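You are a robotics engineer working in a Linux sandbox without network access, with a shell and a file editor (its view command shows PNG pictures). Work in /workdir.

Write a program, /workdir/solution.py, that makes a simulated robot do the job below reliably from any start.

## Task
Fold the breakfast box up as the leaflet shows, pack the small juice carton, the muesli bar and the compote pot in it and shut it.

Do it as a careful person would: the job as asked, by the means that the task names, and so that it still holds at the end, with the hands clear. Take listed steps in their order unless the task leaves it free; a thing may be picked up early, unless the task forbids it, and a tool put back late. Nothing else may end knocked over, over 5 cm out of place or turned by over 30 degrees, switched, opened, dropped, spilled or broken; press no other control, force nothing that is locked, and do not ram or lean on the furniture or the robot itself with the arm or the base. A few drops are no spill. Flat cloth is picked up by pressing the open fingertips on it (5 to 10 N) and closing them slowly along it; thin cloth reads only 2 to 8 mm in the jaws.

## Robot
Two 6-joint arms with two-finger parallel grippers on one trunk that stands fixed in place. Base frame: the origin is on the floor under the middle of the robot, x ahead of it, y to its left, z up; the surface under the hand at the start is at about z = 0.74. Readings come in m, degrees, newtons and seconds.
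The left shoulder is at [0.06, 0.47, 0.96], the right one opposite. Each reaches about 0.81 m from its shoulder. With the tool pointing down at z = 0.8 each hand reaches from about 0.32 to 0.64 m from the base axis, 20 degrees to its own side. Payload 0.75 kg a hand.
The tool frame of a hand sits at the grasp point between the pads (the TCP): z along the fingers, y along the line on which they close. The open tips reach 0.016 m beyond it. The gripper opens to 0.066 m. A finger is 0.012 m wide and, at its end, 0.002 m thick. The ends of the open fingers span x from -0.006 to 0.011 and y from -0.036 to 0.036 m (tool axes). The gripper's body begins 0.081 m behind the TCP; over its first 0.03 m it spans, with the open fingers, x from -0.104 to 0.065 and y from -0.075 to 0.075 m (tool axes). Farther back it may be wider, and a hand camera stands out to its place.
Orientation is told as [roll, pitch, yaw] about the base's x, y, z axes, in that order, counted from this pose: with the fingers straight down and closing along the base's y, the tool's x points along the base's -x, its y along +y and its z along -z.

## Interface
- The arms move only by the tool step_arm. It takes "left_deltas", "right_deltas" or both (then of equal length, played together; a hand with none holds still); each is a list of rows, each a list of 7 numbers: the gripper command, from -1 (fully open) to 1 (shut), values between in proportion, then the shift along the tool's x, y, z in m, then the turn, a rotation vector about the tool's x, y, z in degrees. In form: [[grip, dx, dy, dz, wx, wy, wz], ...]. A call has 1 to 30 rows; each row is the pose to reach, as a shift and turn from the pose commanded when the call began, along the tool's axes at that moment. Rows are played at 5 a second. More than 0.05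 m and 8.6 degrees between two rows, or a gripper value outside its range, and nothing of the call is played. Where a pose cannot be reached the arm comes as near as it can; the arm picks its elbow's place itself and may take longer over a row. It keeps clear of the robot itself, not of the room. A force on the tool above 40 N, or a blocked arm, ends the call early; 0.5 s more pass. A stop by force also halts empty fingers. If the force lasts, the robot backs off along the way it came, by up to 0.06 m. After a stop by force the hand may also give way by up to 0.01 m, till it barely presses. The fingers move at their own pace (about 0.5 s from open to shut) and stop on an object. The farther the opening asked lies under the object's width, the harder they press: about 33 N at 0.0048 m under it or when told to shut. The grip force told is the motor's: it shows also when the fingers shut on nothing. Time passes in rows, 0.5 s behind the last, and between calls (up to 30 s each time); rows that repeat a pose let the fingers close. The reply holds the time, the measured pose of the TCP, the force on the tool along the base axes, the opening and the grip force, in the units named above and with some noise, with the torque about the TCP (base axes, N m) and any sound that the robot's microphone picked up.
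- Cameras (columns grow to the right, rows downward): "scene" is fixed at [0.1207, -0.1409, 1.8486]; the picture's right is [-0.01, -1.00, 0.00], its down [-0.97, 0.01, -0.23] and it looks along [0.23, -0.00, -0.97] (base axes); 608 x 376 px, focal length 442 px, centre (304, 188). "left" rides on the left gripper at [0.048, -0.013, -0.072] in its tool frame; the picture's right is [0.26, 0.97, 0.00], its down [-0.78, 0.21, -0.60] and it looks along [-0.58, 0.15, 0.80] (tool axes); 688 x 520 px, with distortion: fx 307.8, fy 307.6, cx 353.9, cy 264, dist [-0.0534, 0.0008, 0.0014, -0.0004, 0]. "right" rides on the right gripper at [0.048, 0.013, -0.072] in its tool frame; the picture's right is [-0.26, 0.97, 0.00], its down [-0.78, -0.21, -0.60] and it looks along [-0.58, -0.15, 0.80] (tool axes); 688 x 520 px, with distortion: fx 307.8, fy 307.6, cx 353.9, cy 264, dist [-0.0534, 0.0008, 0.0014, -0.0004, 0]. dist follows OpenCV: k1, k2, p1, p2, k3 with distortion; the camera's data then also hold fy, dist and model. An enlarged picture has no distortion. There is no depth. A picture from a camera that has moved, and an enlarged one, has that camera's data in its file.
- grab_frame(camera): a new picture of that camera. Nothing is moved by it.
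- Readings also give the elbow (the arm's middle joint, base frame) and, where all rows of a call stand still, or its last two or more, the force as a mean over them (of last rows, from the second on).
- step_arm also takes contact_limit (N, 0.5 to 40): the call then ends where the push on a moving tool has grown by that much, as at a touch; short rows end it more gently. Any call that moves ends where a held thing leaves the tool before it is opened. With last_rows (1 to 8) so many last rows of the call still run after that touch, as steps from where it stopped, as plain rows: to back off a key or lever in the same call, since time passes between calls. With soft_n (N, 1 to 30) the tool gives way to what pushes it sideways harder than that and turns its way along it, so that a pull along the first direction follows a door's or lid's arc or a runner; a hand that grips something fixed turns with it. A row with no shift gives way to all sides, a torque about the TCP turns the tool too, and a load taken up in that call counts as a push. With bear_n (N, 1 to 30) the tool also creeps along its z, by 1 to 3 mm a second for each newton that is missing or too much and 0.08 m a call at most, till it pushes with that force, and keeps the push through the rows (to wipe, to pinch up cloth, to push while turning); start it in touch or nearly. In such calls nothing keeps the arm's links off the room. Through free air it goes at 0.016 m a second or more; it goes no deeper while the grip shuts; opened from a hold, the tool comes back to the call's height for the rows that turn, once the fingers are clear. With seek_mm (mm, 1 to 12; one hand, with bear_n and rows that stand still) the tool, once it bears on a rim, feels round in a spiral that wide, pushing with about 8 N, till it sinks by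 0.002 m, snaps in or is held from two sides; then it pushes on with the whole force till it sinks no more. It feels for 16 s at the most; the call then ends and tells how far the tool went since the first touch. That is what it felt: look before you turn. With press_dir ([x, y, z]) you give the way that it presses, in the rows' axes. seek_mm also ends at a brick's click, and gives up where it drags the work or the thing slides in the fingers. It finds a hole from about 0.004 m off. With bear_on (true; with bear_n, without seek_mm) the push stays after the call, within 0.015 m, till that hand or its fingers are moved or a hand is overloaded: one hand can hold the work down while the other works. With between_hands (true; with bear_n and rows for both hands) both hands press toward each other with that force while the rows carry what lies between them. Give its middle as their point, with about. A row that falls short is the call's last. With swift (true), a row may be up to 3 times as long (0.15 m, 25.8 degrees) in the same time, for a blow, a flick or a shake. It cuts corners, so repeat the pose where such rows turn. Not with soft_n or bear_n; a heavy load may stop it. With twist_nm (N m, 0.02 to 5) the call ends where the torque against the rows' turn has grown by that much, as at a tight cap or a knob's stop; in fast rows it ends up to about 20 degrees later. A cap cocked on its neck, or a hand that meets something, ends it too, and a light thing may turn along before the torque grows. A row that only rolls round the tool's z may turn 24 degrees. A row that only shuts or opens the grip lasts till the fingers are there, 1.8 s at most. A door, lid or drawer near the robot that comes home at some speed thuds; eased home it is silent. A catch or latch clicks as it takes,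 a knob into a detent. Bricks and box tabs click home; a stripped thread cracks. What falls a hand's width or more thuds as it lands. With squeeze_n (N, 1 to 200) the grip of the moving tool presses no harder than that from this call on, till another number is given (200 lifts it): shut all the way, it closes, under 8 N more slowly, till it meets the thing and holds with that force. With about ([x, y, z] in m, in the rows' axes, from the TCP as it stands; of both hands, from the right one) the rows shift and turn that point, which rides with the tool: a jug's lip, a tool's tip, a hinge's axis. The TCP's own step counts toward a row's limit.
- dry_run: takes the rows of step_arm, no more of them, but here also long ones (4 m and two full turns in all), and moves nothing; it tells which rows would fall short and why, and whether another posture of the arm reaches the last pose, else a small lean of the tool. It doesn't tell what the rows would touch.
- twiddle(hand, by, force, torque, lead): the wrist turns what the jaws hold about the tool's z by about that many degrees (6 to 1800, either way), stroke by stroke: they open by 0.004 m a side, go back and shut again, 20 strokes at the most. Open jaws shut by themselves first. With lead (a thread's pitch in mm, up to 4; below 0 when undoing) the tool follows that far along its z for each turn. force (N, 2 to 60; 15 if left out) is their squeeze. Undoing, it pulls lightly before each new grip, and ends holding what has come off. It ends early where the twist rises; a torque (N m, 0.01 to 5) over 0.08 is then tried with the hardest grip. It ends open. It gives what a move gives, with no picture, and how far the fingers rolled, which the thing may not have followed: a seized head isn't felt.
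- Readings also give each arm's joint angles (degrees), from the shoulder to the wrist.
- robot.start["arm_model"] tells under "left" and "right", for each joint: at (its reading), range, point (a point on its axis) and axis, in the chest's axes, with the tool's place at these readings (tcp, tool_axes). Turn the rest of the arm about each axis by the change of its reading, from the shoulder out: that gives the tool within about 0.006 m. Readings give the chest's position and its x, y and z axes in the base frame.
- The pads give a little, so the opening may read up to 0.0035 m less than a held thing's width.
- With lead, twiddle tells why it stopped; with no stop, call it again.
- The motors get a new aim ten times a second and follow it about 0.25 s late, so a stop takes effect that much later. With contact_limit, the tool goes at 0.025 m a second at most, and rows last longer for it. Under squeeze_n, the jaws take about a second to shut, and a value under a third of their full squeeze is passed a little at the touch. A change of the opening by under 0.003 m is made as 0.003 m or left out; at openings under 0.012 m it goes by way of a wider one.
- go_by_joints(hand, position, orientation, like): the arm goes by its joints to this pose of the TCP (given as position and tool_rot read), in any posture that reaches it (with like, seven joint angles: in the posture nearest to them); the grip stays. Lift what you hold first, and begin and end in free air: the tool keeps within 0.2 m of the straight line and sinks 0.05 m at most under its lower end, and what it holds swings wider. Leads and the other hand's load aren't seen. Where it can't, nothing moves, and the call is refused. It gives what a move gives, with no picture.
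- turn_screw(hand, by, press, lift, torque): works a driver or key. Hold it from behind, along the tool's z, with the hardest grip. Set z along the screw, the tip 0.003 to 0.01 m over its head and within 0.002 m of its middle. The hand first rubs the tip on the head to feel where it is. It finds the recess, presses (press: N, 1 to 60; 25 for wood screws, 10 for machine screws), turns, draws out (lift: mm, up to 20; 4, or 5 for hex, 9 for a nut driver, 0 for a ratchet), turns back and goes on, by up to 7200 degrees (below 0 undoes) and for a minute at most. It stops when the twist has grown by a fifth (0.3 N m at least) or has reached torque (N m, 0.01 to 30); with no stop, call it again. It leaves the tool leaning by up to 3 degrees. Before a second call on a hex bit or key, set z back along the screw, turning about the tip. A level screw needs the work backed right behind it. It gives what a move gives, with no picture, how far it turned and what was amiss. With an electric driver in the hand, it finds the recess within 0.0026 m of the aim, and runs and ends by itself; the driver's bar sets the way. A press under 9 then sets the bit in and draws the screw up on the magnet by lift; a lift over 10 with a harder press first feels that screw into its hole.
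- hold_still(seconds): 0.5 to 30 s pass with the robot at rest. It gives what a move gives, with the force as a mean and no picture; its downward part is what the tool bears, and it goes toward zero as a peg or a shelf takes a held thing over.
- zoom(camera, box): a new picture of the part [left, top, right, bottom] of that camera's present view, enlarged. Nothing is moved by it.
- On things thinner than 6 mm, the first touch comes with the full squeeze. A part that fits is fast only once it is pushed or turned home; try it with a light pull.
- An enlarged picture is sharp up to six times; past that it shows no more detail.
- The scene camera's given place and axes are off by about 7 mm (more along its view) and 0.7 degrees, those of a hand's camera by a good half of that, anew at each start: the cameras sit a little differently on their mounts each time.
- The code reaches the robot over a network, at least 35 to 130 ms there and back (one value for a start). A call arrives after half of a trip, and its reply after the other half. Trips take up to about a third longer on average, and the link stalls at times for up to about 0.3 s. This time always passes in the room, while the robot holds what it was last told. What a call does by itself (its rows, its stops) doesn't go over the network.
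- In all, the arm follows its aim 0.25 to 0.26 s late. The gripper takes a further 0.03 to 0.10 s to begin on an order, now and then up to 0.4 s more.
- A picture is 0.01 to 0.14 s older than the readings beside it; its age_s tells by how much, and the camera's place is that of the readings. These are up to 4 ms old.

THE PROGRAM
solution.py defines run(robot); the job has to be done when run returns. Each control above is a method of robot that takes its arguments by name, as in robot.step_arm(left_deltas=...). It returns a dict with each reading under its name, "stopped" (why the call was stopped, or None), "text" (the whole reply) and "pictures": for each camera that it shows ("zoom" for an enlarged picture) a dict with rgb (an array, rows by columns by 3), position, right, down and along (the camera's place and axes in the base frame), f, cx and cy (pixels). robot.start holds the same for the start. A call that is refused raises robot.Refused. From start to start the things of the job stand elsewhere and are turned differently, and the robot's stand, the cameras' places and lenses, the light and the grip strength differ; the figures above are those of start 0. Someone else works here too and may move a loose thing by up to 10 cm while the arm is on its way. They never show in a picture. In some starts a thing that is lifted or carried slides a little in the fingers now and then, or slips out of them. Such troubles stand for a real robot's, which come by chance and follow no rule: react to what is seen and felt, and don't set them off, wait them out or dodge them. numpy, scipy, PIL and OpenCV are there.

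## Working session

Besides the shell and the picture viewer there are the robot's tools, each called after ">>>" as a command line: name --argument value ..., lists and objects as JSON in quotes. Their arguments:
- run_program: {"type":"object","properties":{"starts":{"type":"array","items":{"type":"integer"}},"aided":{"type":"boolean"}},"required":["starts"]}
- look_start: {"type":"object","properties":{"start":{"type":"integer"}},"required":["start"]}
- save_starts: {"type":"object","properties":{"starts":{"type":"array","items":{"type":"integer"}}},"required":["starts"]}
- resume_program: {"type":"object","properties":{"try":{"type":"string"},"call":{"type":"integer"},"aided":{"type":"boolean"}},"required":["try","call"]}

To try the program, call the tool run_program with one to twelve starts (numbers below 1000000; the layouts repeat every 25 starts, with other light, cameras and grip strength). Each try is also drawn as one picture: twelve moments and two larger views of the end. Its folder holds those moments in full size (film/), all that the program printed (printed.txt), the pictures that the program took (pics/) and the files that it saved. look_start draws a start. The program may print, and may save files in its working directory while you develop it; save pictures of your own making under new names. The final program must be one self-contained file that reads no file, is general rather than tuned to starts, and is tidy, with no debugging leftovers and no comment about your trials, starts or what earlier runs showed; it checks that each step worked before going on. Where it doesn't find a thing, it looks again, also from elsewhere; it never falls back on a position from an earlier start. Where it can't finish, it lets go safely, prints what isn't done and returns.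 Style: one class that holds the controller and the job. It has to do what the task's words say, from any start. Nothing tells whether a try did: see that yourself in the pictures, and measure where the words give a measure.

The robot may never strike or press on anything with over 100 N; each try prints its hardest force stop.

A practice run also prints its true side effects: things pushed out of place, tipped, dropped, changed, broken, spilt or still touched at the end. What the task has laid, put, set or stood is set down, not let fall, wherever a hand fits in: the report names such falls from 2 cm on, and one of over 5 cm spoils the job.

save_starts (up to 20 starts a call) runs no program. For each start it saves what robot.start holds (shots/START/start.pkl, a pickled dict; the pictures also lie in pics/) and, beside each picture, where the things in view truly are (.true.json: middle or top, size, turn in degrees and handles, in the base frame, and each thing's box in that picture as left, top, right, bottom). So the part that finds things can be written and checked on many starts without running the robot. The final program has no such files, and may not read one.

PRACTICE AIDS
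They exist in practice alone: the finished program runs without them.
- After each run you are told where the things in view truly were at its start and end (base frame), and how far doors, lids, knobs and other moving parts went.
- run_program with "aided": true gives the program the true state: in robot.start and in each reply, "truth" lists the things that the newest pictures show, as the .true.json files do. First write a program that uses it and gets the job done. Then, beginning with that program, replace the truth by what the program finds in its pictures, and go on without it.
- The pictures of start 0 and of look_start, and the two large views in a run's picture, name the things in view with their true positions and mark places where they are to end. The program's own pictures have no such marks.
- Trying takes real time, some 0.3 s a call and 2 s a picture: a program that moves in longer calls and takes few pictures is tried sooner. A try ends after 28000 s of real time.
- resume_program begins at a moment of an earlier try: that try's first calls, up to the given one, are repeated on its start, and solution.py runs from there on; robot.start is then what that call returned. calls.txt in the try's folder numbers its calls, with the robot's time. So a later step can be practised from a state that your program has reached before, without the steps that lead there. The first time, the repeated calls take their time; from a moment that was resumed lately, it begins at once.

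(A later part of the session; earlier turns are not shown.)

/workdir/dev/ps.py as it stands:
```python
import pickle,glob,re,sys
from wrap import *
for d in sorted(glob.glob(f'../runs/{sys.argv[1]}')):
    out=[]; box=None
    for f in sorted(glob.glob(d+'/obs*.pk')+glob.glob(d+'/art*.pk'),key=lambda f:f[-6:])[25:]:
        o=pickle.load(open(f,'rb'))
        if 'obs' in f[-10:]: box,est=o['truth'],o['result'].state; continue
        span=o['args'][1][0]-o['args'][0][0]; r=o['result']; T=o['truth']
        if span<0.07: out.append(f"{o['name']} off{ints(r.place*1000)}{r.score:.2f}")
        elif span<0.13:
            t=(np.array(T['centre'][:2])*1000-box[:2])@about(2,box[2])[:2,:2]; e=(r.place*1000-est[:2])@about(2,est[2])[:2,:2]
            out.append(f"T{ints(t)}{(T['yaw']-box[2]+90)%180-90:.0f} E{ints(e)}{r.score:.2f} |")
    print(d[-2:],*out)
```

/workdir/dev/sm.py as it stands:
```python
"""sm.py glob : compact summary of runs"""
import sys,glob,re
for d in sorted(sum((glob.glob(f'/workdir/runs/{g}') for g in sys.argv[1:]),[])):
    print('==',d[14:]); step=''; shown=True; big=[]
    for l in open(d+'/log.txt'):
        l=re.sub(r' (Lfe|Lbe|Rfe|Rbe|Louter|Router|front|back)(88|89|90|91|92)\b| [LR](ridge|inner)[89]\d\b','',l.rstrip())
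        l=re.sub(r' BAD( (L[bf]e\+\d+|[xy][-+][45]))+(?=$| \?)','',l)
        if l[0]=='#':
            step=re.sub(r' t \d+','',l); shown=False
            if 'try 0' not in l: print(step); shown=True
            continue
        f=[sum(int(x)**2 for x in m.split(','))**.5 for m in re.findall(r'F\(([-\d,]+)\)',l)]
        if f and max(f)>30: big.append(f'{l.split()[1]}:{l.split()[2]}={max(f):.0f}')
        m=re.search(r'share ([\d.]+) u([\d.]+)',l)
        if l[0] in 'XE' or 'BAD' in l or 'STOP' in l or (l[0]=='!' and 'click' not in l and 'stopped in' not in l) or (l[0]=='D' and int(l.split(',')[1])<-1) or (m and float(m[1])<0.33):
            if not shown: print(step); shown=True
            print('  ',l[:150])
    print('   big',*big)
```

>>> run_program --starts '[106,104,110,113,115,116,117,118,121,123,130,125]' --aided true

```text
start 106: the program ran to its end; ended at 895 s after 563 calls; force stops 0; side effects: none; picture: runs/080_start106/film.png
truly, at the start (base frame, m): breakfast box middle [0.354, -0.154, 0.741], turned -63.0 degrees; small juice carton middle [0.335, -0.385, 0.756], turned 165.0 degrees; breakfast box inside top [0.358, -0.152, 0.742], turned -63.0 degrees; muesli bar middle [0.554, 0.323, 0.749], turned -81.0 degrees; compote pot middle [0.743, -0.316, 0.757], turned 107.0 degrees; breakfast box left wall top middle [0.28, -0.005, 0.741], turned to 0.0 degrees (shut 90.0, open 0.0); breakfast box left outer wall middle [0.294, -0.033, 0.741], turned to 0.0 degrees (shut 90.0, open 0.0); breakfast box left inner wall middle [0.266, 0.023, 0.741], turned to 0.0 degrees (shut 90.0, open 0.0); breakfast box left back ear middle [0.373, 0.0, 0.741], turned to 0.0 degrees (shut 90.0, open 0.0); breakfast box left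 front ear middle [0.22, -0.077, 0.741], turned to -0.0 degrees (shut 90.0, open 0.0); breakfast box right front ear middle [0.335, -0.308, 0.741], turned to -0.0 degrees (shut 90.0, open 0.0); breakfast box right outer wall middle [0.415, -0.275, 0.741], turned to 0.0 degrees (shut 90.0, open 0.0); breakfast box right wall top middle [0.429, -0.303, 0.741], turned to 0.0 degrees (shut 90.0, open 0.0); breakfast box right inner wall middle [0.442, -0.33, 0.741], turned to 0.0 degrees (shut 90.0, open 0.0); breakfast box front wall middle [0.276, -0.193, 0.741], turned to 0.0 degrees (shut 90.0, open 0.0); breakfast box right back ear middle [0.489, -0.231, 0.741], turned to 0.0 degrees (shut 90.0, open 0.0)
truly, at the end (base frame, m): breakfast box right wall top middle [0.348, -0.118, 0.799], turned to 95.4 degrees (shut 90.0, open 0.0); breakfast box right outer wall middle [0.348, -0.121, 0.77], turned to 89.6 degrees (shut 90.0, open 0.0); breakfast box right inner wall middle [0.348, -0.116, 0.77], turned to 84.0 degrees (shut 90.0, open 0.0); breakfast box left wall top middle [0.345, 0.089, 0.799], turned to 89.8 degrees (shut 90.0, open 0.0); breakfast box left front ear middle [0.312, 0.088, 0.769], turned to 89.5 degrees (shut 90.0, open 0.0); breakfast box left outer wall middle [0.345, 0.091, 0.77], turned to 89.6 degrees (shut 90.0, open 0.0)
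truly, parts that move: breakfast box left wall top turns from 90 (shut) to 0 (open) degrees: 0 at the start, 0 to 102.7 on the way, 89.8 at the end; breakfast box left outer wall turns from 90 (shut) to 0 (open) degrees: 0 at the start, 0 to 90.9 on the way, 89.6 at the end; breakfast box left inner wall turns from 90 (shut) to 0 (open) degrees: 0 at the start, 0 to 105.9 on the way, 89.9 at the end; breakfast box left back ear turns from 90 (shut) to 0 (open) degrees: 0 at the start, -16.5 to 162.8 on the way, 89.5 at the end; breakfast box left front ear turns from 90 (shut) to 0 (open) degrees: -0 at the start, -18.4 to 158.8 on the way, 89.5 at the end; breakfast box right front ear turns from 90 (shut) to 0 (open) degrees: -0 at the start, -31.3 to 154.7 on the way, 89.5 at the end; breakfast box right outer wall turns from 90 (shut) to 0 (open) degrees: 0 at the start, 0 to 90.5 on the way, 89.6 at the end; breakfast box right wall top turns from 90 (shut) to 0 (open) degrees: 0 at the start, 0 to 102.6 on the way, 95.4 at the end
The box is folded, packed and shut.

start 104: the program ran to its end; ended at 1054 s after 670 calls; force stops 0; side effects: none; picture: runs/080_start104/film.png
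truly, at the start (base frame, m): breakfast box middle [0.335, 0.022, 0.741], turned -89.0 degrees; small juice carton middle [0.486, -0.244, 0.756], turned 17.0 degrees; breakfast box inside top [0.339, 0.023, 0.742], turned -89.0 degrees; muesli bar middle [0.469, 0.465, 0.749], turned 146.0 degrees; compote pot middle [0.57, -0.087, 0.759], turned -17.0 degrees; breakfast box left back ear middle [0.419, 0.153, 0.741], turned to -0.0 degrees (shut 90.0, open 0.0); breakfast box left outer wall middle [0.333, 0.157, 0.741], turned to -0.0 degrees (shut 90.0, open 0.0); breakfast box left wall top middle [0.332, 0.189, 0.741], turned to -0.0 degrees (shut 90.0, open 0.0); breakfast box left inner wall middle [0.332, 0.22, 0.741], turned to -0.0 degrees (shut 90.0, open 0.0); breakfast box right outer wall middle [0.337, -0.112, 0.741], turned to 0.0 degrees (shut 90.0, open 0.0); breakfast box right wall top middle [0.337, -0.144, 0.741], turned to -0.0 degrees (shut 90.0, open 0.0); breakfast box left lid wing middle [0.509, 0.144, 0.741], turned to 0.0 degrees (shut 90.0, open 0.0); breakfast box right inner wall middle [0.338, -0.175, 0.741], turned to -0.0 degrees (shut 90.0, open 0.0); breakfast box right back ear middle [0.423, -0.105, 0.741], turned to 0.0 degrees (shut 90.0, open 0.0); breakfast box right front ear middle [0.251, -0.108, 0.741], turned to 0.0 degrees (shut 90.0, open 0.0); breakfast box back wall middle [0.422, 0.024, 0.741], turned to 0.0 degrees (shut 90.0, open 0.0)
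truly, at the end (base frame, m): breakfast box right wall top middle [0.355, -0.127, 0.799], turned to 95.4 degrees (shut 90.0, open 0.0); breakfast box right inner wall middle [0.355, -0.124, 0.77], turned to 83.8 degrees (shut 90.0, open 0.0); breakfast box left wall top middle [0.348, 0.081, 0.799], turned to 88.2 degrees (shut 90.0, open 0.0); breakfast box left outer wall middle [0.348, 0.083, 0.77], turned to 89.5 degrees (shut 90.0, open 0.0)
truly, parts that move: breakfast box left back ear turns from 90 (shut) to 0 (open) degrees: -0 at the start, -17.8 to 158.6 on the way, 89.5 at the end; breakfast box left outer wall turns from 90 (shut) to 0 (open) degrees: -0 at the start, -0 to 90.9 on the way, 89.5 at the end; breakfast box left wall top turns from 90 (shut) to 0 (open) degrees: -0 at the start, -0 to 103.4 on the way, 88.2 at the end; breakfast box left inner wall turns from 90 (shut) to 0 (open) degrees: -0 at the start, -0 to 105.9 on the way, 91.2 at the end; breakfast box right outer wall turns from 90 (shut) to 0 (open) degrees: 0 at the start, 0 to 90.6 on the way, 89.6 at the end; breakfast box right wall top turns from 90 (shut) to 0 (open) degrees: -0 at the start, -0 to 103.3 on the way, 95.4 at the end; breakfast box left lid wing turns from 90 (shut) to 0 (open) degrees: 0 at the start, 0 to 172 on the way, 91.8 at the end; breakfast box right inner wall turns from 90 (shut) to 0 (open) degrees: -0 at the start, -0 to 103.1 on the way, 83.8 at the end
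The box is folded, packed and shut.

start 110: the program ran to its end; ended at 943 s after 582 calls; force stops 0; side effects: none; picture: runs/080_start110/film.png
truly, at the start (base frame, m): breakfast box middle [0.277, 0.073, 0.741], turned -76.0 degrees; small juice carton middle [0.581, -0.082, 0.756], turned -20.0 degrees; breakfast box inside top [0.281, 0.074, 0.742], turned -76.0 degrees; muesli bar middle [0.334, 0.384, 0.749], turned -160.0 degrees; compote pot middle [0.579, -0.272, 0.757], turned -10.0 degrees; breakfast box left back ear middle [0.329, 0.219, 0.741], turned to 0.0 degrees (shut 90.0, open 0.0); breakfast box left lid wing middle [0.419, 0.231, 0.741], turned to 0.0 degrees (shut 90.0, open 0.0); breakfast box right wall top middle [0.317, -0.088, 0.741], turned to 0.0 degrees (shut 90.0, open 0.0); breakfast box right inner wall middle [0.325, -0.118, 0.741], turned to 0.0 degrees (shut 90.0, open 0.0); breakfast box right outer wall middle [0.309, -0.058, 0.741], turned to 0.0 degrees (shut 90.0, open 0.0); breakfast box back wall middle [0.362, 0.094, 0.741], turned to -0.0 degrees (shut 90.0, open 0.0); breakfast box left outer wall middle [0.244, 0.204, 0.741], turned to 0.0 degrees (shut 90.0, open 0.0); breakfast box right back ear middle [0.391, -0.032, 0.741], turned to 0.0 degrees (shut 90.0, open 0.0); breakfast box lid middle [0.446, 0.115, 0.741], turned to -0.0 degrees (shut 90.0, open 0.0); breakfast box left wall top middle [0.237, 0.234, 0.741], turned to 0.0 degrees (shut 90.0, open 0.0); breakfast box left inner wall middle [0.229, 0.264, 0.741], turned to 0.0 degrees (shut 90.0, open 0.0)
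truly, at the end (base frame, m): breakfast box middle [0.348, -0.023, 0.741], turned -90.0 degrees; breakfast box right wall top middle [0.349, -0.127, 0.799], turned to 93.9 degrees (shut 90.0, open 0.0); breakfast box right outer wall middle [0.349, -0.129, 0.77], turned to 89.6 degrees (shut 90.0, open 0.0); breakfast box right inner wall middle [0.349, -0.125, 0.77], turned to 86.3 degrees (shut 90.0, open 0.0); breakfast box right lid wing middle [0.348, -0.121, 0.775], turned to 90.6 degrees (shut 90.0, open 0.0); breakfast box left wall top middle [0.348, 0.08, 0.799], turned to 88.5 degrees (shut 90.0, open 0.0); breakfast box left outer wall middle [0.348, 0.083, 0.77], turned to 89.6 degrees (shut 90.0, open 0.0)
truly, parts that move: breakfast box left back ear turns from 90 (shut) to 0 (open) degrees: 0 at the start, -18.8 to 162.1 on the way, 89.5 at the end; breakfast box left lid wing turns from 90 (shut) to 0 (open) degrees: 0 at the start, 0 to 172 on the way, 89.8 at the end; breakfast box right wall top turns from 90 (shut) to 0 (open) degrees: 0 at the start, 0 to 103.5 on the way, 93.9 at the end; breakfast box right inner wall turns from 90 (shut) to 0 (open) degrees: 0 at the start, 0 to 103.1 on the way, 86.3 at the end; breakfast box right outer wall turns from 90 (shut) to 0 (open) degrees: 0 at the start, 0 to 90.6 on the way, 89.6 at the end; breakfast box back wall turns from 90 (shut) to 0 (open) degrees: -0 at the start, -0 to 148.8 on the way, 91 at the end; breakfast box left outer wall turns from 90 (shut) to 0 (open) degrees: 0 at the start, 0 to 90.8 on the way, 89.6 at the end; breakfast box right back ear turns from 90 (shut) to 0 (open) degrees: 0 at the start, -28.9 to 163.3 on the way, 89.5 at the end
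The box is folded, packed and shut.

start 113: the program ran to its end; ended at 921 s after 559 calls; force stops 0; side effects: none; picture: runs/080_start113/film.png
truly, at the start (base frame, m): breakfast box middle [0.252, -0.005, 0.741], turned -120.0 degrees; small juice carton middle [0.6, -0.286, 0.756], turned -121.0 degrees; breakfast box inside top [0.255, -0.007, 0.742], turned -120.0 degrees; muesli bar middle [0.463, 0.339, 0.749], turned 82.0 degrees; compote pot middle [0.464, -0.227, 0.759], turned 115.0 degrees; breakfast box left outer wall middle [0.32, 0.112, 0.741], turned to -0.0 degrees (shut 90.0, open 0.0); breakfast box left wall top middle [0.336, 0.139, 0.741], turned to -0.0 degrees (shut 90.0, open 0.0); breakfast box left back ear middle [0.391, 0.063, 0.741], turned to -0.0 degrees (shut 90.0, open 0.0); breakfast box left inner wall middle [0.351, 0.165, 0.741], turned to -0.0 degrees (shut 90.0, open 0.0); breakfast box left front ear middle [0.243, 0.15, 0.741], turned to -0.0 degrees (shut 90.0, open 0.0); breakfast box back wall middle [0.327, -0.049, 0.741], turned to -0.0 degrees (shut 90.0, open 0.0); breakfast box left lid wing middle [0.464, 0.009, 0.741], turned to -0.0 degrees (shut 90.0, open 0.0); breakfast box right lid wing middle [0.343, -0.197, 0.741], turned to 0.0 degrees (shut 90.0, open 0.0); breakfast box front wall middle [0.177, 0.039, 0.741], turned to 0.0 degrees (shut 90.0, open 0.0); breakfast box lid middle [0.402, -0.093, 0.741], turned to 0.0 degrees (shut 90.0, open 0.0); breakfast box right back ear middle [0.261, -0.16, 0.741], turned to 0.0 degrees (shut 90.0, open 0.0)
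truly, at the end (base frame, m): breakfast box right wall top middle [0.345, -0.124, 0.799], turned to 95.2 degrees (shut 90.0, open 0.0); breakfast box right outer wall middle [0.345, -0.126, 0.77], turned to 89.6 degrees (shut 90.0, open 0.0); breakfast box right inner wall middle [0.345, -0.121, 0.77], turned to 84.1 degrees (shut 90.0, open 0.0); breakfast box left wall top middle [0.346, 0.084, 0.799], turned to 89.5 degrees (shut 90.0, open 0.0); breakfast box left outer wall middle [0.346, 0.086, 0.77], turned to 89.6 degrees (shut 90.0, open 0.0)
truly, parts that move: breakfast box left outer wall turns from 90 (shut) to 0 (open) degrees: -0 at the start, -0 to 90.8 on the way, 89.6 at the end; breakfast box left wall top turns from 90 (shut) to 0 (open) degrees: -0 at the start, -0 to 102.8 on the way, 89.5 at the end; breakfast box left back ear turns from 90 (shut) to 0 (open) degrees: -0 at the start, -18.2 to 160.7 on the way, 89.5 at the end; breakfast box left inner wall turns from 90 (shut) to 0 (open) degrees: -0 at the start, -0.1 to 103.4 on the way, 90.2 at the end; breakfast box left front ear turns from 90 (shut) to 0 (open) degrees: -0 at the start, -17.6 to 159.2 on the way, 89.5 at the end; breakfast box back wall turns from 90 (shut) to 0 (open) degrees: -0 at the start, -0 to 148.9 on the way, 91.3 at the end; breakfast box left lid wing turns from 90 (shut) to 0 (open) degrees: -0 at the start, -0 to 172 on the way, 91.9 at the end; breakfast box right lid wing turns from 90 (shut) to 0 (open) degrees: 0 at the start, 0 to 172 on the way, 92.7 at the end
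The box is folded, packed and shut.

start 115: the program ran to its end; ended at 936 s after 585 calls; force stops 0; side effects: none; picture: runs/080_start115/film.png
truly, at the start (base frame, m): breakfast box middle [0.339, -0.068, 0.741], turned -60.0 degrees; small juice carton middle [0.495, -0.282, 0.758], turned 179.0 degrees; breakfast box inside top [0.342, -0.066, 0.742], turned -60.0 degrees; muesli bar middle [0.54, 0.161, 0.751], turned 47.0 degrees; compote pot middle [0.528, -0.396, 0.757], turned -110.0 degrees; breakfast box left back ear middle [0.348, 0.087, 0.741], turned to 0.0 degrees (shut 90.0, open 0.0); breakfast box left outer wall middle [0.271, 0.049, 0.741], turned to 0.0 degrees (shut 90.0, open 0.0); breakfast box left wall top middle [0.255, 0.076, 0.741], turned to -0.0 degrees (shut 90.0, open 0.0); breakfast box left lid wing middle [0.431, 0.123, 0.741], turned to 0.0 degrees (shut 90.0, open 0.0); breakfast box left inner wall middle [0.24, 0.102, 0.741], turned to -0.0 degrees (shut 90.0, open 0.0); breakfast box back wall middle [0.415, -0.024, 0.741], turned to -0.0 degrees (shut 90.0, open 0.0); breakfast box right inner wall middle [0.437, -0.239, 0.741], turned to -0.0 degrees (shut 90.0, open 0.0); breakfast box lid middle [0.489, 0.019, 0.741], turned to -0.0 degrees (shut 90.0, open 0.0); breakfast box right front ear middle [0.329, -0.223, 0.741], turned to -0.0 degrees (shut 90.0, open 0.0); breakfast box right wall top middle [0.422, -0.212, 0.741], turned to -0.0 degrees (shut 90.0, open 0.0); breakfast box right outer wall middle [0.406, -0.185, 0.741], turned to -0.0 degrees (shut 90.0, open 0.0)
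truly, at the end (base frame, m): breakfast box right wall top middle [0.358, -0.115, 0.799], turned to 90.7 degrees (shut 90.0, open 0.0); breakfast box right front ear middle [0.325, -0.115, 0.769], turned to 89.5 degrees (shut 90.0, open 0.0); breakfast box right outer wall middle [0.358, -0.117, 0.77], turned to 89.5 degrees (shut 90.0, open 0.0); breakfast box right inner wall middle [0.358, -0.112, 0.77], turned to 88.5 degrees (shut 90.0, open 0.0); breakfast box right lid wing middle [0.357, -0.109, 0.775], turned to 89.0 degrees (shut 90.0, open 0.0); breakfast box left wall top middle [0.354, 0.093, 0.799], turned to 88.8 degrees (shut 90.0, open 0.0); breakfast box left outer wall middle [0.354, 0.095, 0.77], turned to 89.6 degrees (shut 90.0, open 0.0); breakfast box left inner wall middle [0.354, 0.09, 0.771], turned to 90.9 degrees (shut 90.0, open 0.0)
truly, parts that move: breakfast box left back ear turns from 90 (shut) to 0 (open) degrees: 0 at the start, -15.5 to 162.6 on the way, 89.5 at the end; breakfast box left outer wall turns from 90 (shut) to 0 (open) degrees: 0 at the start, 0 to 90.9 on the way, 89.6 at the end; breakfast box left wall top turns from 90 (shut) to 0 (open) degrees: -0 at the start, -0 to 102.6 on the way, 88.8 at the end; breakfast box left lid wing turns from 90 (shut) to 0 (open) degrees: 0 at the start, 0 to 172 on the way, 95.5 at the end; breakfast box left inner wall turns from 90 (shut) to 0 (open) degrees: -0 at the start, -0 to 103.9 on the way, 90.9 at the end; breakfast box back wall turns from 90 (shut) to 0 (open) degrees: -0 at the start, -0 to 147 on the way, 91.2 at the end; breakfast box right inner wall turns from 90 (shut) to 0 (open) degrees: -0 at the start, -0 to 100.1 on the way, 88.5 at the end; breakfast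 box lid turns from 90 (shut) to 0 (open) degrees: -0 at the start, -64.5 to 90.9 on the way, 90.9 at the end
The box is folded, packed and shut.

start 116: the program ran to its end; ended at 910 s after 562 calls; force stops 0; side effects: none; picture: runs/080_start116/film.png
truly, at the start (base frame, m): breakfast box middle [0.296, -0.071, 0.741], turned -130.0 degrees; small juice carton middle [0.354, -0.313, 0.758], turned 31.0 degrees; breakfast box inside top [0.299, -0.074, 0.742], turned -130.0 degrees; muesli bar middle [0.561, 0.36, 0.749], turned 50.0 degrees; compote pot middle [0.479, -0.376, 0.757], turned -147.0 degrees; breakfast box left front ear middle [0.313, 0.083, 0.741], turned to -0.0 degrees (shut 90.0, open 0.0); breakfast box left outer wall middle [0.382, 0.032, 0.741], turned to -0.0 degrees (shut 90.0, open 0.0); breakfast box left wall top middle [0.402, 0.056, 0.741], turned to -0.0 degrees (shut 90.0, open 0.0); breakfast box left inner wall middle [0.422, 0.08, 0.741], turned to -0.0 degrees (shut 90.0, open 0.0); breakfast box right lid wing middle [0.354, -0.276, 0.741], turned to -0.0 degrees (shut 90.0, open 0.0); breakfast box left back ear middle [0.444, -0.027, 0.741], turned to -0.0 degrees (shut 90.0, open 0.0); breakfast box front wall middle [0.229, -0.015, 0.741], turned to 0.0 degrees (shut 90.0, open 0.0); breakfast box tuck flap middle [0.493, -0.237, 0.741], turned to 0.0 degrees (shut 90.0, open 0.0); breakfast box lid middle [0.429, -0.183, 0.741], turned to -0.0 degrees (shut 90.0, open 0.0); breakfast box right back ear middle [0.278, -0.226, 0.741], turned to 0.0 degrees (shut 90.0, open 0.0); breakfast box back wall middle [0.363, -0.128, 0.741], turned to 0.0 degrees (shut 90.0, open 0.0)
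truly, at the end (base frame, m): breakfast box right wall top middle [0.341, -0.117, 0.799], turned to 95.6 degrees (shut 90.0, open 0.0); breakfast box right outer wall middle [0.341, -0.119, 0.77], turned to 89.6 degrees (shut 90.0, open 0.0); breakfast box right inner wall middle [0.341, -0.114, 0.77], turned to 83.7 degrees (shut 90.0, open 0.0); breakfast box left wall top middle [0.348, 0.091, 0.799], turned to 88.0 degrees (shut 90.0, open 0.0); breakfast box left outer wall middle [0.349, 0.093, 0.77], turned to 89.6 degrees (shut 90.0, open 0.0); breakfast box left lid wing middle [0.347, 0.083, 0.775], turned to 93.4 degrees (shut 90.0, open 0.0)
truly, parts that move: breakfast box left front ear turns from 90 (shut) to 0 (open) degrees: -0 at the start, -16.8 to 160.5 on the way, 89.5 at the end; breakfast box left outer wall turns from 90 (shut) to 0 (open) degrees: -0 at the start, -0 to 90.9 on the way, 89.6 at the end; breakfast box left wall top turns from 90 (shut) to 0 (open) degrees: -0 at the start, -0 to 103 on the way, 88 at the end; breakfast box left inner wall turns from 90 (shut) to 0 (open) degrees: -0 at the start, -0 to 105.2 on the way, 91.7 at the end; breakfast box right lid wing turns from 90 (shut) to 0 (open) degrees: -0 at the start, -0.1 to 172 on the way, 90.8 at the end; breakfast box left back ear turns from 90 (shut) to 0 (open) degrees: -0 at the start, -18.5 to 162.7 on the way, 89.5 at the end; breakfast box front wall turns from 90 (shut) to 0 (open) degrees: 0 at the start, 0 to 148.2 on the way, 89.2 at the end; breakfast box tuck flap turns from 90 (shut) to 0 (open) degrees: 0 at the start, 0 to 127.6 on the way, 88.7 at the end
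The box is folded, packed and shut.

start 117: the program ran to its end; ended at 926 s after 587 calls; force stops 0; side effects: none; picture: runs/080_start117/film.png
truly, at the start (base frame, m): breakfast box middle [0.397, -0.203, 0.741], turned -127.0 degrees; small juice carton middle [0.364, -0.395, 0.758], turned 166.0 degrees; breakfast box inside top [0.4, -0.206, 0.742], turned -127.0 degrees; muesli bar middle [0.434, 0.274, 0.749], turned -38.0 degrees; compote pot middle [0.698, -0.245, 0.757], turned -100.0 degrees; breakfast box left front ear middle [0.407, -0.049, 0.741], turned to -0.0 degrees (shut 90.0, open 0.0); breakfast box front wall middle [0.327, -0.15, 0.741], turned to -0.0 degrees (shut 90.0, open 0.0); breakfast box right back ear middle [0.386, -0.358, 0.741], turned to -0.0 degrees (shut 90.0, open 0.0); breakfast box left outer wall middle [0.479, -0.096, 0.741], turned to -0.0 degrees (shut 90.0, open 0.0); breakfast box right lid wing middle [0.464, -0.405, 0.741], turned to 0.0 degrees (shut 90.0, open 0.0); breakfast box left wall top middle [0.498, -0.072, 0.741], turned to -0.0 degrees (shut 90.0, open 0.0); breakfast box right outer wall middle [0.314, -0.311, 0.741], turned to -0.0 degrees (shut 90.0, open 0.0); breakfast box right wall top middle [0.295, -0.335, 0.741], turned to 0.0 degrees (shut 90.0, open 0.0); breakfast box right inner wall middle [0.277, -0.36, 0.741], turned to 0.0 degrees (shut 90.0, open 0.0); breakfast box left inner wall middle [0.517, -0.047, 0.741], turned to -0.0 degrees (shut 90.0, open 0.0); breakfast box back wall middle [0.466, -0.257, 0.741], turned to -0.0 degrees (shut 90.0, open 0.0)
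truly, at the end (base frame, m): breakfast box right wall top middle [0.348, -0.122, 0.799], turned to 88.7 degrees (shut 90.0, open 0.0); breakfast box right outer wall middle [0.348, -0.124, 0.77], turned to 89.6 degrees (shut 90.0, open 0.0); breakfast box right inner wall middle [0.348, -0.119, 0.771], turned to 91.4 degrees (shut 90.0, open 0.0); breakfast box right lid wing middle [0.346, -0.116, 0.775], turned to 90.1 degrees (shut 90.0, open 0.0); breakfast box left wall top middle [0.344, 0.086, 0.799], turned to 88.6 degrees (shut 90.0, open 0.0); breakfast box left outer wall middle [0.344, 0.088, 0.77], turned to 89.6 degrees (shut 90.0, open 0.0)
truly, parts that move: breakfast box left front ear turns from 90 (shut) to 0 (open) degrees: -0 at the start, -18.6 to 162.2 on the way, 89.5 at the end; breakfast box front wall turns from 90 (shut) to 0 (open) degrees: -0 at the start, -0 to 149.5 on the way, 89.1 at the end; breakfast box right back ear turns from 90 (shut) to 0 (open) degrees: -0 at the start, -30.3 to 163.6 on the way, 89.5 at the end; breakfast box left outer wall turns from 90 (shut) to 0 (open) degrees: -0 at the start, -0 to 90.9 on the way, 89.6 at the end; breakfast box right lid wing turns from 90 (shut) to 0 (open) degrees: 0 at the start, -0.1 to 172 on the way, 90.1 at the end; breakfast box left wall top turns from 90 (shut) to 0 (open) degrees: -0 at the start, -0.1 to 103.2 on the way, 88.6 at the end; breakfast box right outer wall turns from 90 (shut) to 0 (open) degrees: -0 at the start, -0 to 90.5 on the way, 89.6 at the end; breakfast box right wall top turns from 90 (shut) to 0 (open) degrees: 0 at the start, 0 to 102.8 on the way, 88.7 at the end
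The box is folded, packed and shut.

start 118: the program ran to its end; ended at 941 s after 553 calls; force stops 0; side effects: none; picture: runs/080_start118/film.png
truly, at the start (base frame, m): breakfast box middle [0.323, -0.047, 0.741], turned -84.0 degrees; small juice carton middle [0.453, -0.272, 0.756], turned -70.0 degrees; breakfast box inside top [0.327, -0.047, 0.742], turned -84.0 degrees; muesli bar middle [0.536, 0.3, 0.749], turned 127.0 degrees; compote pot middle [0.561, -0.174, 0.759], turned 177.0 degrees; breakfast box right inner wall middle [0.344, -0.243, 0.741], turned to -0.0 degrees (shut 90.0, open 0.0); breakfast box right back ear middle [0.422, -0.167, 0.741], turned to -0.0 degrees (shut 90.0, open 0.0); breakfast box right wall top middle [0.341, -0.213, 0.741], turned to -0.0 degrees (shut 90.0, open 0.0); breakfast box right lid wing middle [0.511, -0.147, 0.741], turned to -0.0 degrees (shut 90.0, open 0.0); breakfast box right outer wall middle [0.338, -0.182, 0.741], turned to -0.0 degrees (shut 90.0, open 0.0); breakfast box left outer wall middle [0.308, 0.087, 0.741], turned to -0.0 degrees (shut 90.0, open 0.0); breakfast box left wall top middle [0.305, 0.118, 0.741], turned to -0.0 degrees (shut 90.0, open 0.0); breakfast box left front ear middle [0.223, 0.072, 0.741], turned to -0.0 degrees (shut 90.0, open 0.0); breakfast box left inner wall middle [0.301, 0.149, 0.741], turned to -0.0 degrees (shut 90.0, open 0.0); breakfast box left back ear middle [0.394, 0.09, 0.741], turned to -0.0 degrees (shut 90.0, open 0.0); breakfast box front wall middle [0.236, -0.057, 0.741], turned to 0.0 degrees (shut 90.0, open 0.0)
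truly, at the end (base frame, m): breakfast box right wall top middle [0.355, -0.121, 0.799], turned to 93.2 degrees (shut 90.0, open 0.0); breakfast box right outer wall middle [0.355, -0.124, 0.77], turned to 89.6 degrees (shut 90.0, open 0.0); breakfast box right inner wall middle [0.355, -0.119, 0.77], turned to 87.0 degrees (shut 90.0, open 0.0); breakfast box left wall top middle [0.356, 0.086, 0.799], turned to 89.4 degrees (shut 90.0, open 0.0); breakfast box left outer wall middle [0.356, 0.088, 0.77], turned to 89.6 degrees (shut 90.0, open 0.0)
truly, parts that move: breakfast box right inner wall turns from 90 (shut) to 0 (open) degrees: -0 at the start, -0 to 107.2 on the way, 87 at the end; breakfast box right back ear turns from 90 (shut) to 0 (open) degrees: -0 at the start, -29.1 to 165 on the way, 89.5 at the end; breakfast box right wall top turns from 90 (shut) to 0 (open) degrees: -0 at the start, -0 to 103.3 on the way, 93.2 at the end; breakfast box right lid wing turns from 90 (shut) to 0 (open) degrees: -0 at the start, -0 to 172 on the way, 91.6 at the end; breakfast box right outer wall turns from 90 (shut) to 0 (open) degrees: -0 at the start, -0 to 90.8 on the way, 89.6 at the end; breakfast box left outer wall turns from 90 (shut) to 0 (open) degrees: -0 at the start, -0 to 90.8 on the way, 89.6 at the end; breakfast box left wall top turns from 90 (shut) to 0 (open) degrees: -0 at the start, -0 to 102.8 on the way, 89.4 at the end; breakfast box left front ear turns from 90 (shut) to 0 (open) degrees: -0 at the start, -18.5 to 159.3 on the way, 89.5 at the end
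The box is folded, packed and shut.

start 121: the program ran to its end; ended at 936 s after 560 calls; force stops 0; side effects: none; picture: runs/080_start121/film.png
truly, at the start (base frame, m): breakfast box middle [0.32, -0.174, 0.741], turned -100.0 degrees; small juice carton middle [0.42, -0.413, 0.756], turned 152.0 degrees; breakfast box inside top [0.324, -0.175, 0.742], turned -100.0 degrees; muesli bar middle [0.582, 0.266, 0.749], turned 102.0 degrees; compote pot middle [0.477, -0.289, 0.759], turned 70.0 degrees; breakfast box left inner wall middle [0.356, 0.02, 0.741], turned to -0.0 degrees (shut 90.0, open 0.0); breakfast box left wall top middle [0.35, -0.011, 0.741], turned to -0.0 degrees (shut 90.0, open 0.0); breakfast box left outer wall middle [0.345, -0.041, 0.741], turned to -0.0 degrees (shut 90.0, open 0.0); breakfast box left front ear middle [0.259, -0.032, 0.741], turned to -0.0 degrees (shut 90.0, open 0.0); breakfast box left back ear middle [0.428, -0.063, 0.741], turned to 0.0 degrees (shut 90.0, open 0.0); breakfast box right inner wall middle [0.285, -0.368, 0.741], turned to -0.0 degrees (shut 90.0, open 0.0); breakfast box right back ear middle [0.381, -0.317, 0.741], turned to 0.0 degrees (shut 90.0, open 0.0); breakfast box right wall top middle [0.29, -0.338, 0.741], turned to -0.0 degrees (shut 90.0, open 0.0); breakfast box right lid wing middle [0.472, -0.323, 0.741], turned to 0.0 degrees (shut 90.0, open 0.0); breakfast box right outer wall middle [0.296, -0.307, 0.741], turned to 0.0 degrees (shut 90.0, open 0.0); breakfast box left lid wing middle [0.515, -0.089, 0.741], turned to 0.0 degrees (shut 90.0, open 0.0)
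truly, at the end (base frame, m): breakfast box right wall top middle [0.353, -0.122, 0.799], turned to 93.8 degrees (shut 90.0, open 0.0); breakfast box right outer wall middle [0.353, -0.124, 0.77], turned to 89.6 degrees (shut 90.0, open 0.0); breakfast box right inner wall middle [0.353, -0.12, 0.77], turned to 86.4 degrees (shut 90.0, open 0.0); breakfast box left wall top middle [0.357, 0.085, 0.799], turned to 88.6 degrees (shut 90.0, open 0.0); breakfast box left outer wall middle [0.357, 0.088, 0.77], turned to 89.6 degrees (shut 90.0, open 0.0)
truly, parts that move: breakfast box left inner wall turns from 90 (shut) to 0 (open) degrees: -0 at the start, -0 to 105.2 on the way, 91.1 at the end; breakfast box left wall top turns from 90 (shut) to 0 (open) degrees: -0 at the start, -0 to 103.4 on the way, 88.6 at the end; breakfast box left outer wall turns from 90 (shut) to 0 (open) degrees: -0 at the start, -0 to 90.9 on the way, 89.6 at the end; breakfast box left front ear turns from 90 (shut) to 0 (open) degrees: -0 at the start, -18.1 to 159.7 on the way, 89.5 at the end; breakfast box left back ear turns from 90 (shut) to 0 (open) degrees: 0 at the start, -17.6 to 160.9 on the way, 89.5 at the end; breakfast box right inner wall turns from 90 (shut) to 0 (open) degrees: -0 at the start, -0 to 104.7 on the way, 86.4 at the end; breakfast box right back ear turns from 90 (shut) to 0 (open) degrees: 0 at the start, -28.6 to 166.4 on the way, 89.5 at the end; breakfast box right wall top turns from 90 (shut) to 0 (open) degrees: -0 at the start, -0 to 103.3 on the way, 93.8 at the end
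The box is folded, packed and shut.

start 123: the program ran to its end; ended at 879 s after 549 calls; force stops 0; side effects: none; picture: runs/080_start123/film.png
truly, at the start (base frame, m): breakfast box middle [0.289, -0.022, 0.741], turned -90.0 degrees; small juice carton middle [0.425, -0.41, 0.756], turned -33.0 degrees; breakfast box inside top [0.293, -0.022, 0.742], turned -90.0 degrees; muesli bar middle [0.421, 0.18, 0.749], turned 179.0 degrees; compote pot middle [0.422, -0.3, 0.757], turned 109.0 degrees; breakfast box left back ear middle [0.375, 0.107, 0.741], turned to 0.0 degrees (shut 90.0, open 0.0); breakfast box left outer wall middle [0.289, 0.113, 0.741], turned to 0.0 degrees (shut 90.0, open 0.0); breakfast box back wall middle [0.376, -0.022, 0.741], turned to -0.0 degrees (shut 90.0, open 0.0); breakfast box left wall top middle [0.29, 0.145, 0.741], turned to 0.0 degrees (shut 90.0, open 0.0); breakfast box left lid wing middle [0.465, 0.096, 0.741], turned to 0.0 degrees (shut 90.0, open 0.0); breakfast box left inner wall middle [0.29, 0.175, 0.741], turned to 0.0 degrees (shut 90.0, open 0.0); breakfast box lid middle [0.462, -0.023, 0.741], turned to -0.0 degrees (shut 90.0, open 0.0); breakfast box left front ear middle [0.203, 0.108, 0.741], turned to -0.0 degrees (shut 90.0, open 0.0); breakfast box front wall middle [0.201, -0.021, 0.741], turned to 0.0 degrees (shut 90.0, open 0.0); breakfast box right back ear middle [0.374, -0.152, 0.741], turned to 0.0 degrees (shut 90.0, open 0.0); breakfast box tuck flap middle [0.546, -0.023, 0.741], turned to -0.0 degrees (shut 90.0, open 0.0)
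truly, at the end (base frame, m): breakfast box right wall top middle [0.352, -0.12, 0.799], turned to 94.8 degrees (shut 90.0, open 0.0); breakfast box right front ear middle [0.319, -0.121, 0.769], turned to 89.5 degrees (shut 90.0, open 0.0); breakfast box right outer wall middle [0.352, -0.122, 0.77], turned to 89.6 degrees (shut 90.0, open 0.0); breakfast box right inner wall middle [0.352, -0.117, 0.77], turned to 84.4 degrees (shut 90.0, open 0.0); breakfast box right lid wing middle [0.35, -0.114, 0.775], turned to 89.0 degrees (shut 90.0, open 0.0); breakfast box left wall top middle [0.347, 0.087, 0.799], turned to 89.4 degrees (shut 90.0, open 0.0); breakfast box left outer wall middle [0.347, 0.09, 0.77], turned to 89.6 degrees (shut 90.0, open 0.0)
truly, parts that move: breakfast box left back ear turns from 90 (shut) to 0 (open) degrees: 0 at the start, -19.5 to 159.8 on the way, 89.5 at the end; breakfast box left outer wall turns from 90 (shut) to 0 (open) degrees: 0 at the start, 0 to 90.8 on the way, 89.6 at the end; breakfast box back wall turns from 90 (shut) to 0 (open) degrees: -0 at the start, -0 to 149.3 on the way, 91.3 at the end; breakfast box left wall top turns from 90 (shut) to 0 (open) degrees: 0 at the start, 0 to 103.2 on the way, 89.4 at the end; breakfast box left lid wing turns from 90 (shut) to 0 (open) degrees: 0 at the start, -0.8 to 172 on the way, 93.8 at the end; breakfast box left inner wall turns from 90 (shut) to 0 (open) degrees: 0 at the start, 0 to 108.3 on the way, 90.3 at the end; breakfast box lid turns from 90 (shut) to 0 (open) degrees: -0 at the start, -64 to 90.8 on the way, 90.8 at the end; breakfast box left front ear turns from 90 (shut) to 0 (open) degrees: -0 at the start, -17.1 to 164.6 on the way, 89.5 at the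 end
The box is folded, packed and shut.

start 130: the program ran to its end; ended at 1004 s after 596 calls; force stops 0; side effects: none; picture: runs/080_start130/film.png
truly, at the start (base frame, m): breakfast box middle [0.3, 0.032, 0.741], turned -90.0 degrees; small juice carton middle [0.351, -0.252, 0.756], turned -28.0 degrees; breakfast box inside top [0.304, 0.032, 0.742], turned -90.0 degrees; muesli bar middle [0.462, 0.355, 0.749], turned -30.0 degrees; compote pot middle [0.572, -0.231, 0.757], turned -72.0 degrees; breakfast box left back ear middle [0.386, 0.161, 0.741], turned to 0.0 degrees (shut 90.0, open 0.0); breakfast box left outer wall middle [0.3, 0.167, 0.741], turned to 0.0 degrees (shut 90.0, open 0.0); breakfast box left wall top middle [0.3, 0.198, 0.741], turned to 0.0 degrees (shut 90.0, open 0.0); breakfast box left lid wing middle [0.476, 0.151, 0.741], turned to 0.0 degrees (shut 90.0, open 0.0); breakfast box left inner wall middle [0.3, 0.229, 0.741], turned to 0.0 degrees (shut 90.0, open 0.0); breakfast box back wall middle [0.388, 0.032, 0.741], turned to -0.0 degrees (shut 90.0, open 0.0); breakfast box lid middle [0.474, 0.032, 0.741], turned to -0.0 degrees (shut 90.0, open 0.0); breakfast box left front ear middle [0.214, 0.161, 0.741], turned to -0.0 degrees (shut 90.0, open 0.0); breakfast box right inner wall middle [0.3, -0.165, 0.741], turned to 0.0 degrees (shut 90.0, open 0.0); breakfast box right wall top middle [0.3, -0.134, 0.741], turned to 0.0 degrees (shut 90.0, open 0.0); breakfast box right outer wall middle [0.3, -0.103, 0.741], turned to 0.0 degrees (shut 90.0, open 0.0)
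truly, at the end (base frame, m): breakfast box right wall top middle [0.36, -0.122, 0.799], turned to 91.2 degrees (shut 90.0, open 0.0); breakfast box right inner wall middle [0.36, -0.12, 0.77], turned to 89.1 degrees (shut 90.0, open 0.0); breakfast box left wall top middle [0.366, 0.085, 0.799], turned to 87.7 degrees (shut 90.0, open 0.0)
truly, parts that move: breakfast box left back ear turns from 90 (shut) to 0 (open) degrees: 0 at the start, -14.1 to 160.4 on the way, 89.5 at the end; breakfast box left outer wall turns from 90 (shut) to 0 (open) degrees: 0 at the start, 0 to 90.8 on the way, 89.6 at the end; breakfast box left wall top turns from 90 (shut) to 0 (open) degrees: 0 at the start, 0 to 102.3 on the way, 87.7 at the end; breakfast box left lid wing turns from 90 (shut) to 0 (open) degrees: 0 at the start, 0 to 172 on the way, 91.8 at the end; breakfast box left inner wall turns from 90 (shut) to 0 (open) degrees: 0 at the start, 0 to 104.5 on the way, 92 at the end; breakfast box back wall turns from 90 (shut) to 0 (open) degrees: -0 at the start, -0 to 146.3 on the way, 91.2 at the end; breakfast box lid turns from 90 (shut) to 0 (open) degrees: -0 at the start, -63.3 to 90.9 on the way, 90.9 at the end; breakfast box left front ear turns from 90 (shut) to 0 (open) degrees: -0 at the start, -17 to 161.3 on the way, 89.5 at the end
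The box is folded, packed and shut.

start 125: the program ran to its end; ended at 982 s after 607 calls; force stops 0; side effects: none; picture: runs/080_start125/film.png
truly, at the start (base frame, m): breakfast box middle [0.292, -0.204, 0.741], turned -116.0 degrees; small juice carton middle [0.383, -0.514, 0.756], turned -114.0 degrees; breakfast box inside top [0.295, -0.206, 0.742], turned -116.0 degrees; muesli bar middle [0.317, 0.365, 0.749], turned -145.0 degrees; compote pot middle [0.611, -0.244, 0.757], turned 164.0 degrees; breakfast box right back ear middle [0.312, -0.358, 0.741], turned to 0.0 degrees (shut 90.0, open 0.0); breakfast box right outer wall middle [0.232, -0.325, 0.741], turned to 0.0 degrees (shut 90.0, open 0.0); breakfast box right wall top middle [0.218, -0.353, 0.741], turned to 0.0 degrees (shut 90.0, open 0.0); breakfast box right inner wall middle [0.205, -0.381, 0.741], turned to 0.0 degrees (shut 90.0, open 0.0); breakfast box left inner wall middle [0.379, -0.027, 0.741], turned to 0.0 degrees (shut 90.0, open 0.0); breakfast box right lid wing middle [0.397, -0.389, 0.741], turned to 0.0 degrees (shut 90.0, open 0.0); breakfast box right front ear middle [0.158, -0.282, 0.741], turned to -0.0 degrees (shut 90.0, open 0.0); breakfast box left wall top middle [0.365, -0.055, 0.741], turned to 0.0 degrees (shut 90.0, open 0.0); breakfast box back wall middle [0.37, -0.243, 0.741], turned to -0.0 degrees (shut 90.0, open 0.0); breakfast box left outer wall middle [0.351, -0.083, 0.741], turned to 0.0 degrees (shut 90.0, open 0.0); breakfast box left front ear middle [0.272, -0.05, 0.741], turned to -0.0 degrees (shut 90.0, open 0.0)
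truly, at the end (base frame, m): breakfast box right wall top middle [0.352, -0.121, 0.799], turned to 91.4 degrees (shut 90.0, open 0.0); breakfast box right outer wall middle [0.352, -0.124, 0.77], turned to 89.6 degrees (shut 90.0, open 0.0); breakfast box right inner wall middle [0.352, -0.119, 0.77], turned to 88.8 degrees (shut 90.0, open 0.0); breakfast box left wall top middle [0.351, 0.086, 0.799], turned to 88.8 degrees (shut 90.0, open 0.0); breakfast box left outer wall middle [0.351, 0.088, 0.77], turned to 89.6 degrees (shut 90.0, open 0.0)
truly, parts that move: breakfast box right back ear turns from 90 (shut) to 0 (open) degrees: 0 at the start, -29.7 to 160.7 on the way, 89.5 at the end; breakfast box right outer wall turns from 90 (shut) to 0 (open) degrees: 0 at the start, 0 to 90.5 on the way, 89.6 at the end; breakfast box right wall top turns from 90 (shut) to 0 (open) degrees: 0 at the start, 0 to 103.6 on the way, 91.4 at the end; breakfast box right inner wall turns from 90 (shut) to 0 (open) degrees: 0 at the start, 0 to 103 on the way, 88.8 at the end; breakfast box left inner wall turns from 90 (shut) to 0 (open) degrees: 0 at the start, -0.1 to 105.3 on the way, 91 at the end; breakfast box right lid wing turns from 90 (shut) to 0 (open) degrees: 0 at the start, 0 to 172 on the way, 95 at the end; breakfast box right front ear turns from 90 (shut) to 0 (open) degrees: -0 at the start, -30.9 to 168.7 on the way, 89.5 at the end; breakfast box left wall top turns from 90 (shut) to 0 (open) degrees: 0 at the start, 0 to 103.3 on the way, 88.8 at the end
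The box is folded, packed and shut.
```

```bash
cd /workdir; cp dev/final.py dev/final_080.py; python dev/sm.py '080*' | grep -v '^   big$' | grep -v '^#21 shut  try 0' | cut -c1-190; cd dev; python ps.py '080*' | cut -c1-200
```

```text
== 080_start104
#15 bend_flaps  try 0 call 346
   O 38 (359,-20,-90) lid-33 share 0.48 u1.4 err (-1,1,1) BAD tuck+74
#15 bend_flaps  try 1 call 396
   O 42 (360,-22,-89) lid-34 Lwing172 Rwing102 share 0.44 u1.5 err (0,2,0) BAD tuck+75 Lwing-70
#15 bend_flaps  try 2 call 445
   O 46 (360,-22,-90) lid-34 Lwing172 Rwing103 share 0.45 u1.7 err (-1,2,1) BAD Lwing-69
   O 47 (355,-23,-90) lid-34 tuck60 Lwing172 Rwing103 share 0.47 u1.2 err (-1,2,1) BAD Lwing-69
   END 22 shut  (351,-23,-88) lid91 tuck89 Lwing92 Rwing92 t 1054 real 2858
== 080_start106
#5 fold_wall back try 0 call 144
   O 17 (379,2,-88) back145 Lbe-6 Rbe-22 share 0.43 u0.3 err (6,-1,-1) BAD x+6
   END 22 shut  (346,-15,-89) lid91 tuck89 Lwing95 Rwing91 t 895 real 2343
   big 227:fold_wall:38=34
== 080_start110
   END 22 shut  (348,-23,-90) lid89 tuck89 Lwing90 Rwing91 t 943 real 2427
== 080_start113
   END 22 shut  (345,-20,-90) lid91 tuck89 Lbe87 Lwing92 Rwing93 t 921 real 2382
== 080_start115
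#5 fold_wall back try 0 call 152
   O 19 (319,-16,-86) Rbe14 share 0.53 u5.0 err (1,1,-1) BAD Rbe-7
#15 bend_flaps  try 0 call 369
   O 39 (347,-16,-93) lid-31 tuck62 share 0.39 u0.8 err (2,2,0) BAD tuck+8
   END 22 shut  (356,-11,-89) lid91 tuck85 Lwing96 Rwing89 t 936 real 2442
   big 236:fold_wall:38=34
== 080_start116
#18 pack juice try 0 call 431
   X RuntimeError the juice is not where it was seen ['pack:1247', 'pick_up:1176']
#18 pack juice try 1 call 447
   END 22 shut  (345,-13,-92) lid91 tuck89 Lwing93 Rwing91 t 910 real 2384
== 080_start117
#4 align_blank  try 1 call 150
   END 22 shut  (346,-18,-89) lid91 tuck89 Lwing94 Rbe85 Rwing90 t 926 real 2418
== 080_start118
   END 22 shut  (355,-18,-90) lid88 tuck89 Lwing93 Rwing92 t 941 real 2403
== 080_start121
#5 fold_wall back try 0 call 142
   O 14 (381,2,-88) front3 back145 Lbe-6 Rbe-22 share 0.44 u0.3 err (6,2,-2) BAD x+6
   END 22 shut  (355,-18,-91) lid89 tuck85 Lbe87 Lwing92 Rwing94 t 936 real 2419
   big 223:fold_wall:38=31
== 080_start123
#15 bend_flaps  try 0 call 343
   O 41 (354,-18,-93) lid-32 tuck64 share 0.44 u0.7 err (0,0,1) BAD tuck+6
   END 22 shut  (350,-16,-89) lid88 tuck85 Lwing94 Rwing89 t 880 real 2267
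== 080_start125
#4 align_blank  try 0 call 132
   O 19 (220,9,-111)  share 0.16 u0.3 err (48,-21,0) BAD x+48 y-21
#4 align_blank  try 1 call 153
   END 22 shut  (352,-18,-90) lid87 tuck86 Lwing92 Rwing95 t 982 real 2472
== 080_start130
#5 fold_wall back try 0 call 169
   O 24 (380,0,-87) back144 Lbe-6 Rbe-21 share 0.39 u0.3 err (6,3,-2) BAD x+6
#15 bend_flaps  try 0 call 380
   O 42 (345,-18,-93) lid-28 tuck61 share 0.29 u0.7 err (2,5,0)
   O 43 (345,-18,-93) lid-28 tuck61 share 0.26 u0.6 err (1,6,0) BAD y+6 lid-6
   O 44 (345,-18,-93) lid-27 tuck61 share 0.24 u0.8 err (-2,5,2) BAD y+5 tuck-9
   O 45 (345,-18,-93) lid-27 tuck61 share 0.29 u1.1 err (2,7,1) BAD y+7
   END 22 shut  (363,-18,-92) lid91 tuck89 Lwing92 Rwing92 t 1004 real 2561
04 bar off(-1,0)0.76 T(-35,31)0 E(-33,31)0.89 | juice off(3,-1)0.58 T(-27,-22)1 E(-26,-23)0.85 | pot off(-1,0)0.82 T(54,4)-62 E(57,6)0.94 |
06 bar off(2,0)0.78 T(-32,31)1 E(-32,31)0.87 | juice off(3,-1)0.62 T(-31,-22)1 E(-29,-20)0.40 | pot off(2,0)0.84 T(54,5)59 E(52,7)0.87 |
10 bar off(-1,2)0.73 T(-33,29)1 E(-30,30)0.87 | juice off(2,0)0.58 T(-31,-25)0 E(-30,-23)0.88 | pot off(2,0)0.85 T(54,6)-32 E(55,6)0.92 |
13 bar off(-5,0)0.70 T(-33,32)0 E(-33,31)0.80 | juice off(-1,0)0.53 T(-33,-24)2 E(-31,-23)0.44 | pot off(0,0)0.83 T(54,6)73 E(54,7)0.94 |
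15 bar off(-1,2)0.78 T(-28,30)1 E(-31,29)0.90 | juice off(-6,3)0.45 T(-31,-25)0 E(-32,-23)0.46 | pot off(0,0)0.82 T(54,7)60 E(54,9)0.85 |
16 bar off(3,0)0.81 T(-31,29)-1 E(-30,30)0.85 | juice off(0,0)0.57 T(-35,-22)0 E(-34,-22)0.84 | pot off(6,-1)0.76 T(49,4)23 E(51,4)0.93 |
17 bar off(-5,-1)0.68 T(-31,31)0 E(-32,31)0.87 | juice off(3,0)0.58 T(-27,-21)0 E(-26,-20)0.42 | pot off(0,0)0.84 T(55,7)-47 E(54,9)0.89 |
18 bar off(3,0)0.78 T(-32,30)-1 E(-30,30)0.88 | juice off(2,2)0.56 T(-30,-24)0 E(-28,-21)0.40 | pot off(3,0)0.81 T(55,5)-36 E(54,7)0.78 |
21 bar off(0,0)0.76 T(-33,29)0 E(-32,30)0.88 | juice off(0,0)0.55 T(-32,-23)-1 E(-28,-21)0.50 | pot off(2,0)0.82 T(55,5)56 E(55,8)0.88 |
23 bar off(-1,2)0.80 T(-32,31)1 E(-32,30)0.89 | juice off(-1,0)0.53 T(-33,-22)0 E(-34,-22)0.86 | pot off(2,0)0.82 T(52,8)82 E(51,7)0.93 |
25 bar off(-5,-1)0.67 T(-34,32)0 E(-34,32)0.86 | juice off(0,-1)0.66 T(-35,-24)1 E(-34,-23)0.45 | pot off(-1,0)0.84 T(54,3)-41 E(54,3)0.91 |
30 bar off(2,2)0.79 T(-31,34)1 E(-29,31)0.88 | juice off(2,-1)0.59 T(-32,-23)0 E(-33,-20)0.84 | pot off(0,0)0.82 T(54,7)81 E(55,8)0.89 |
```

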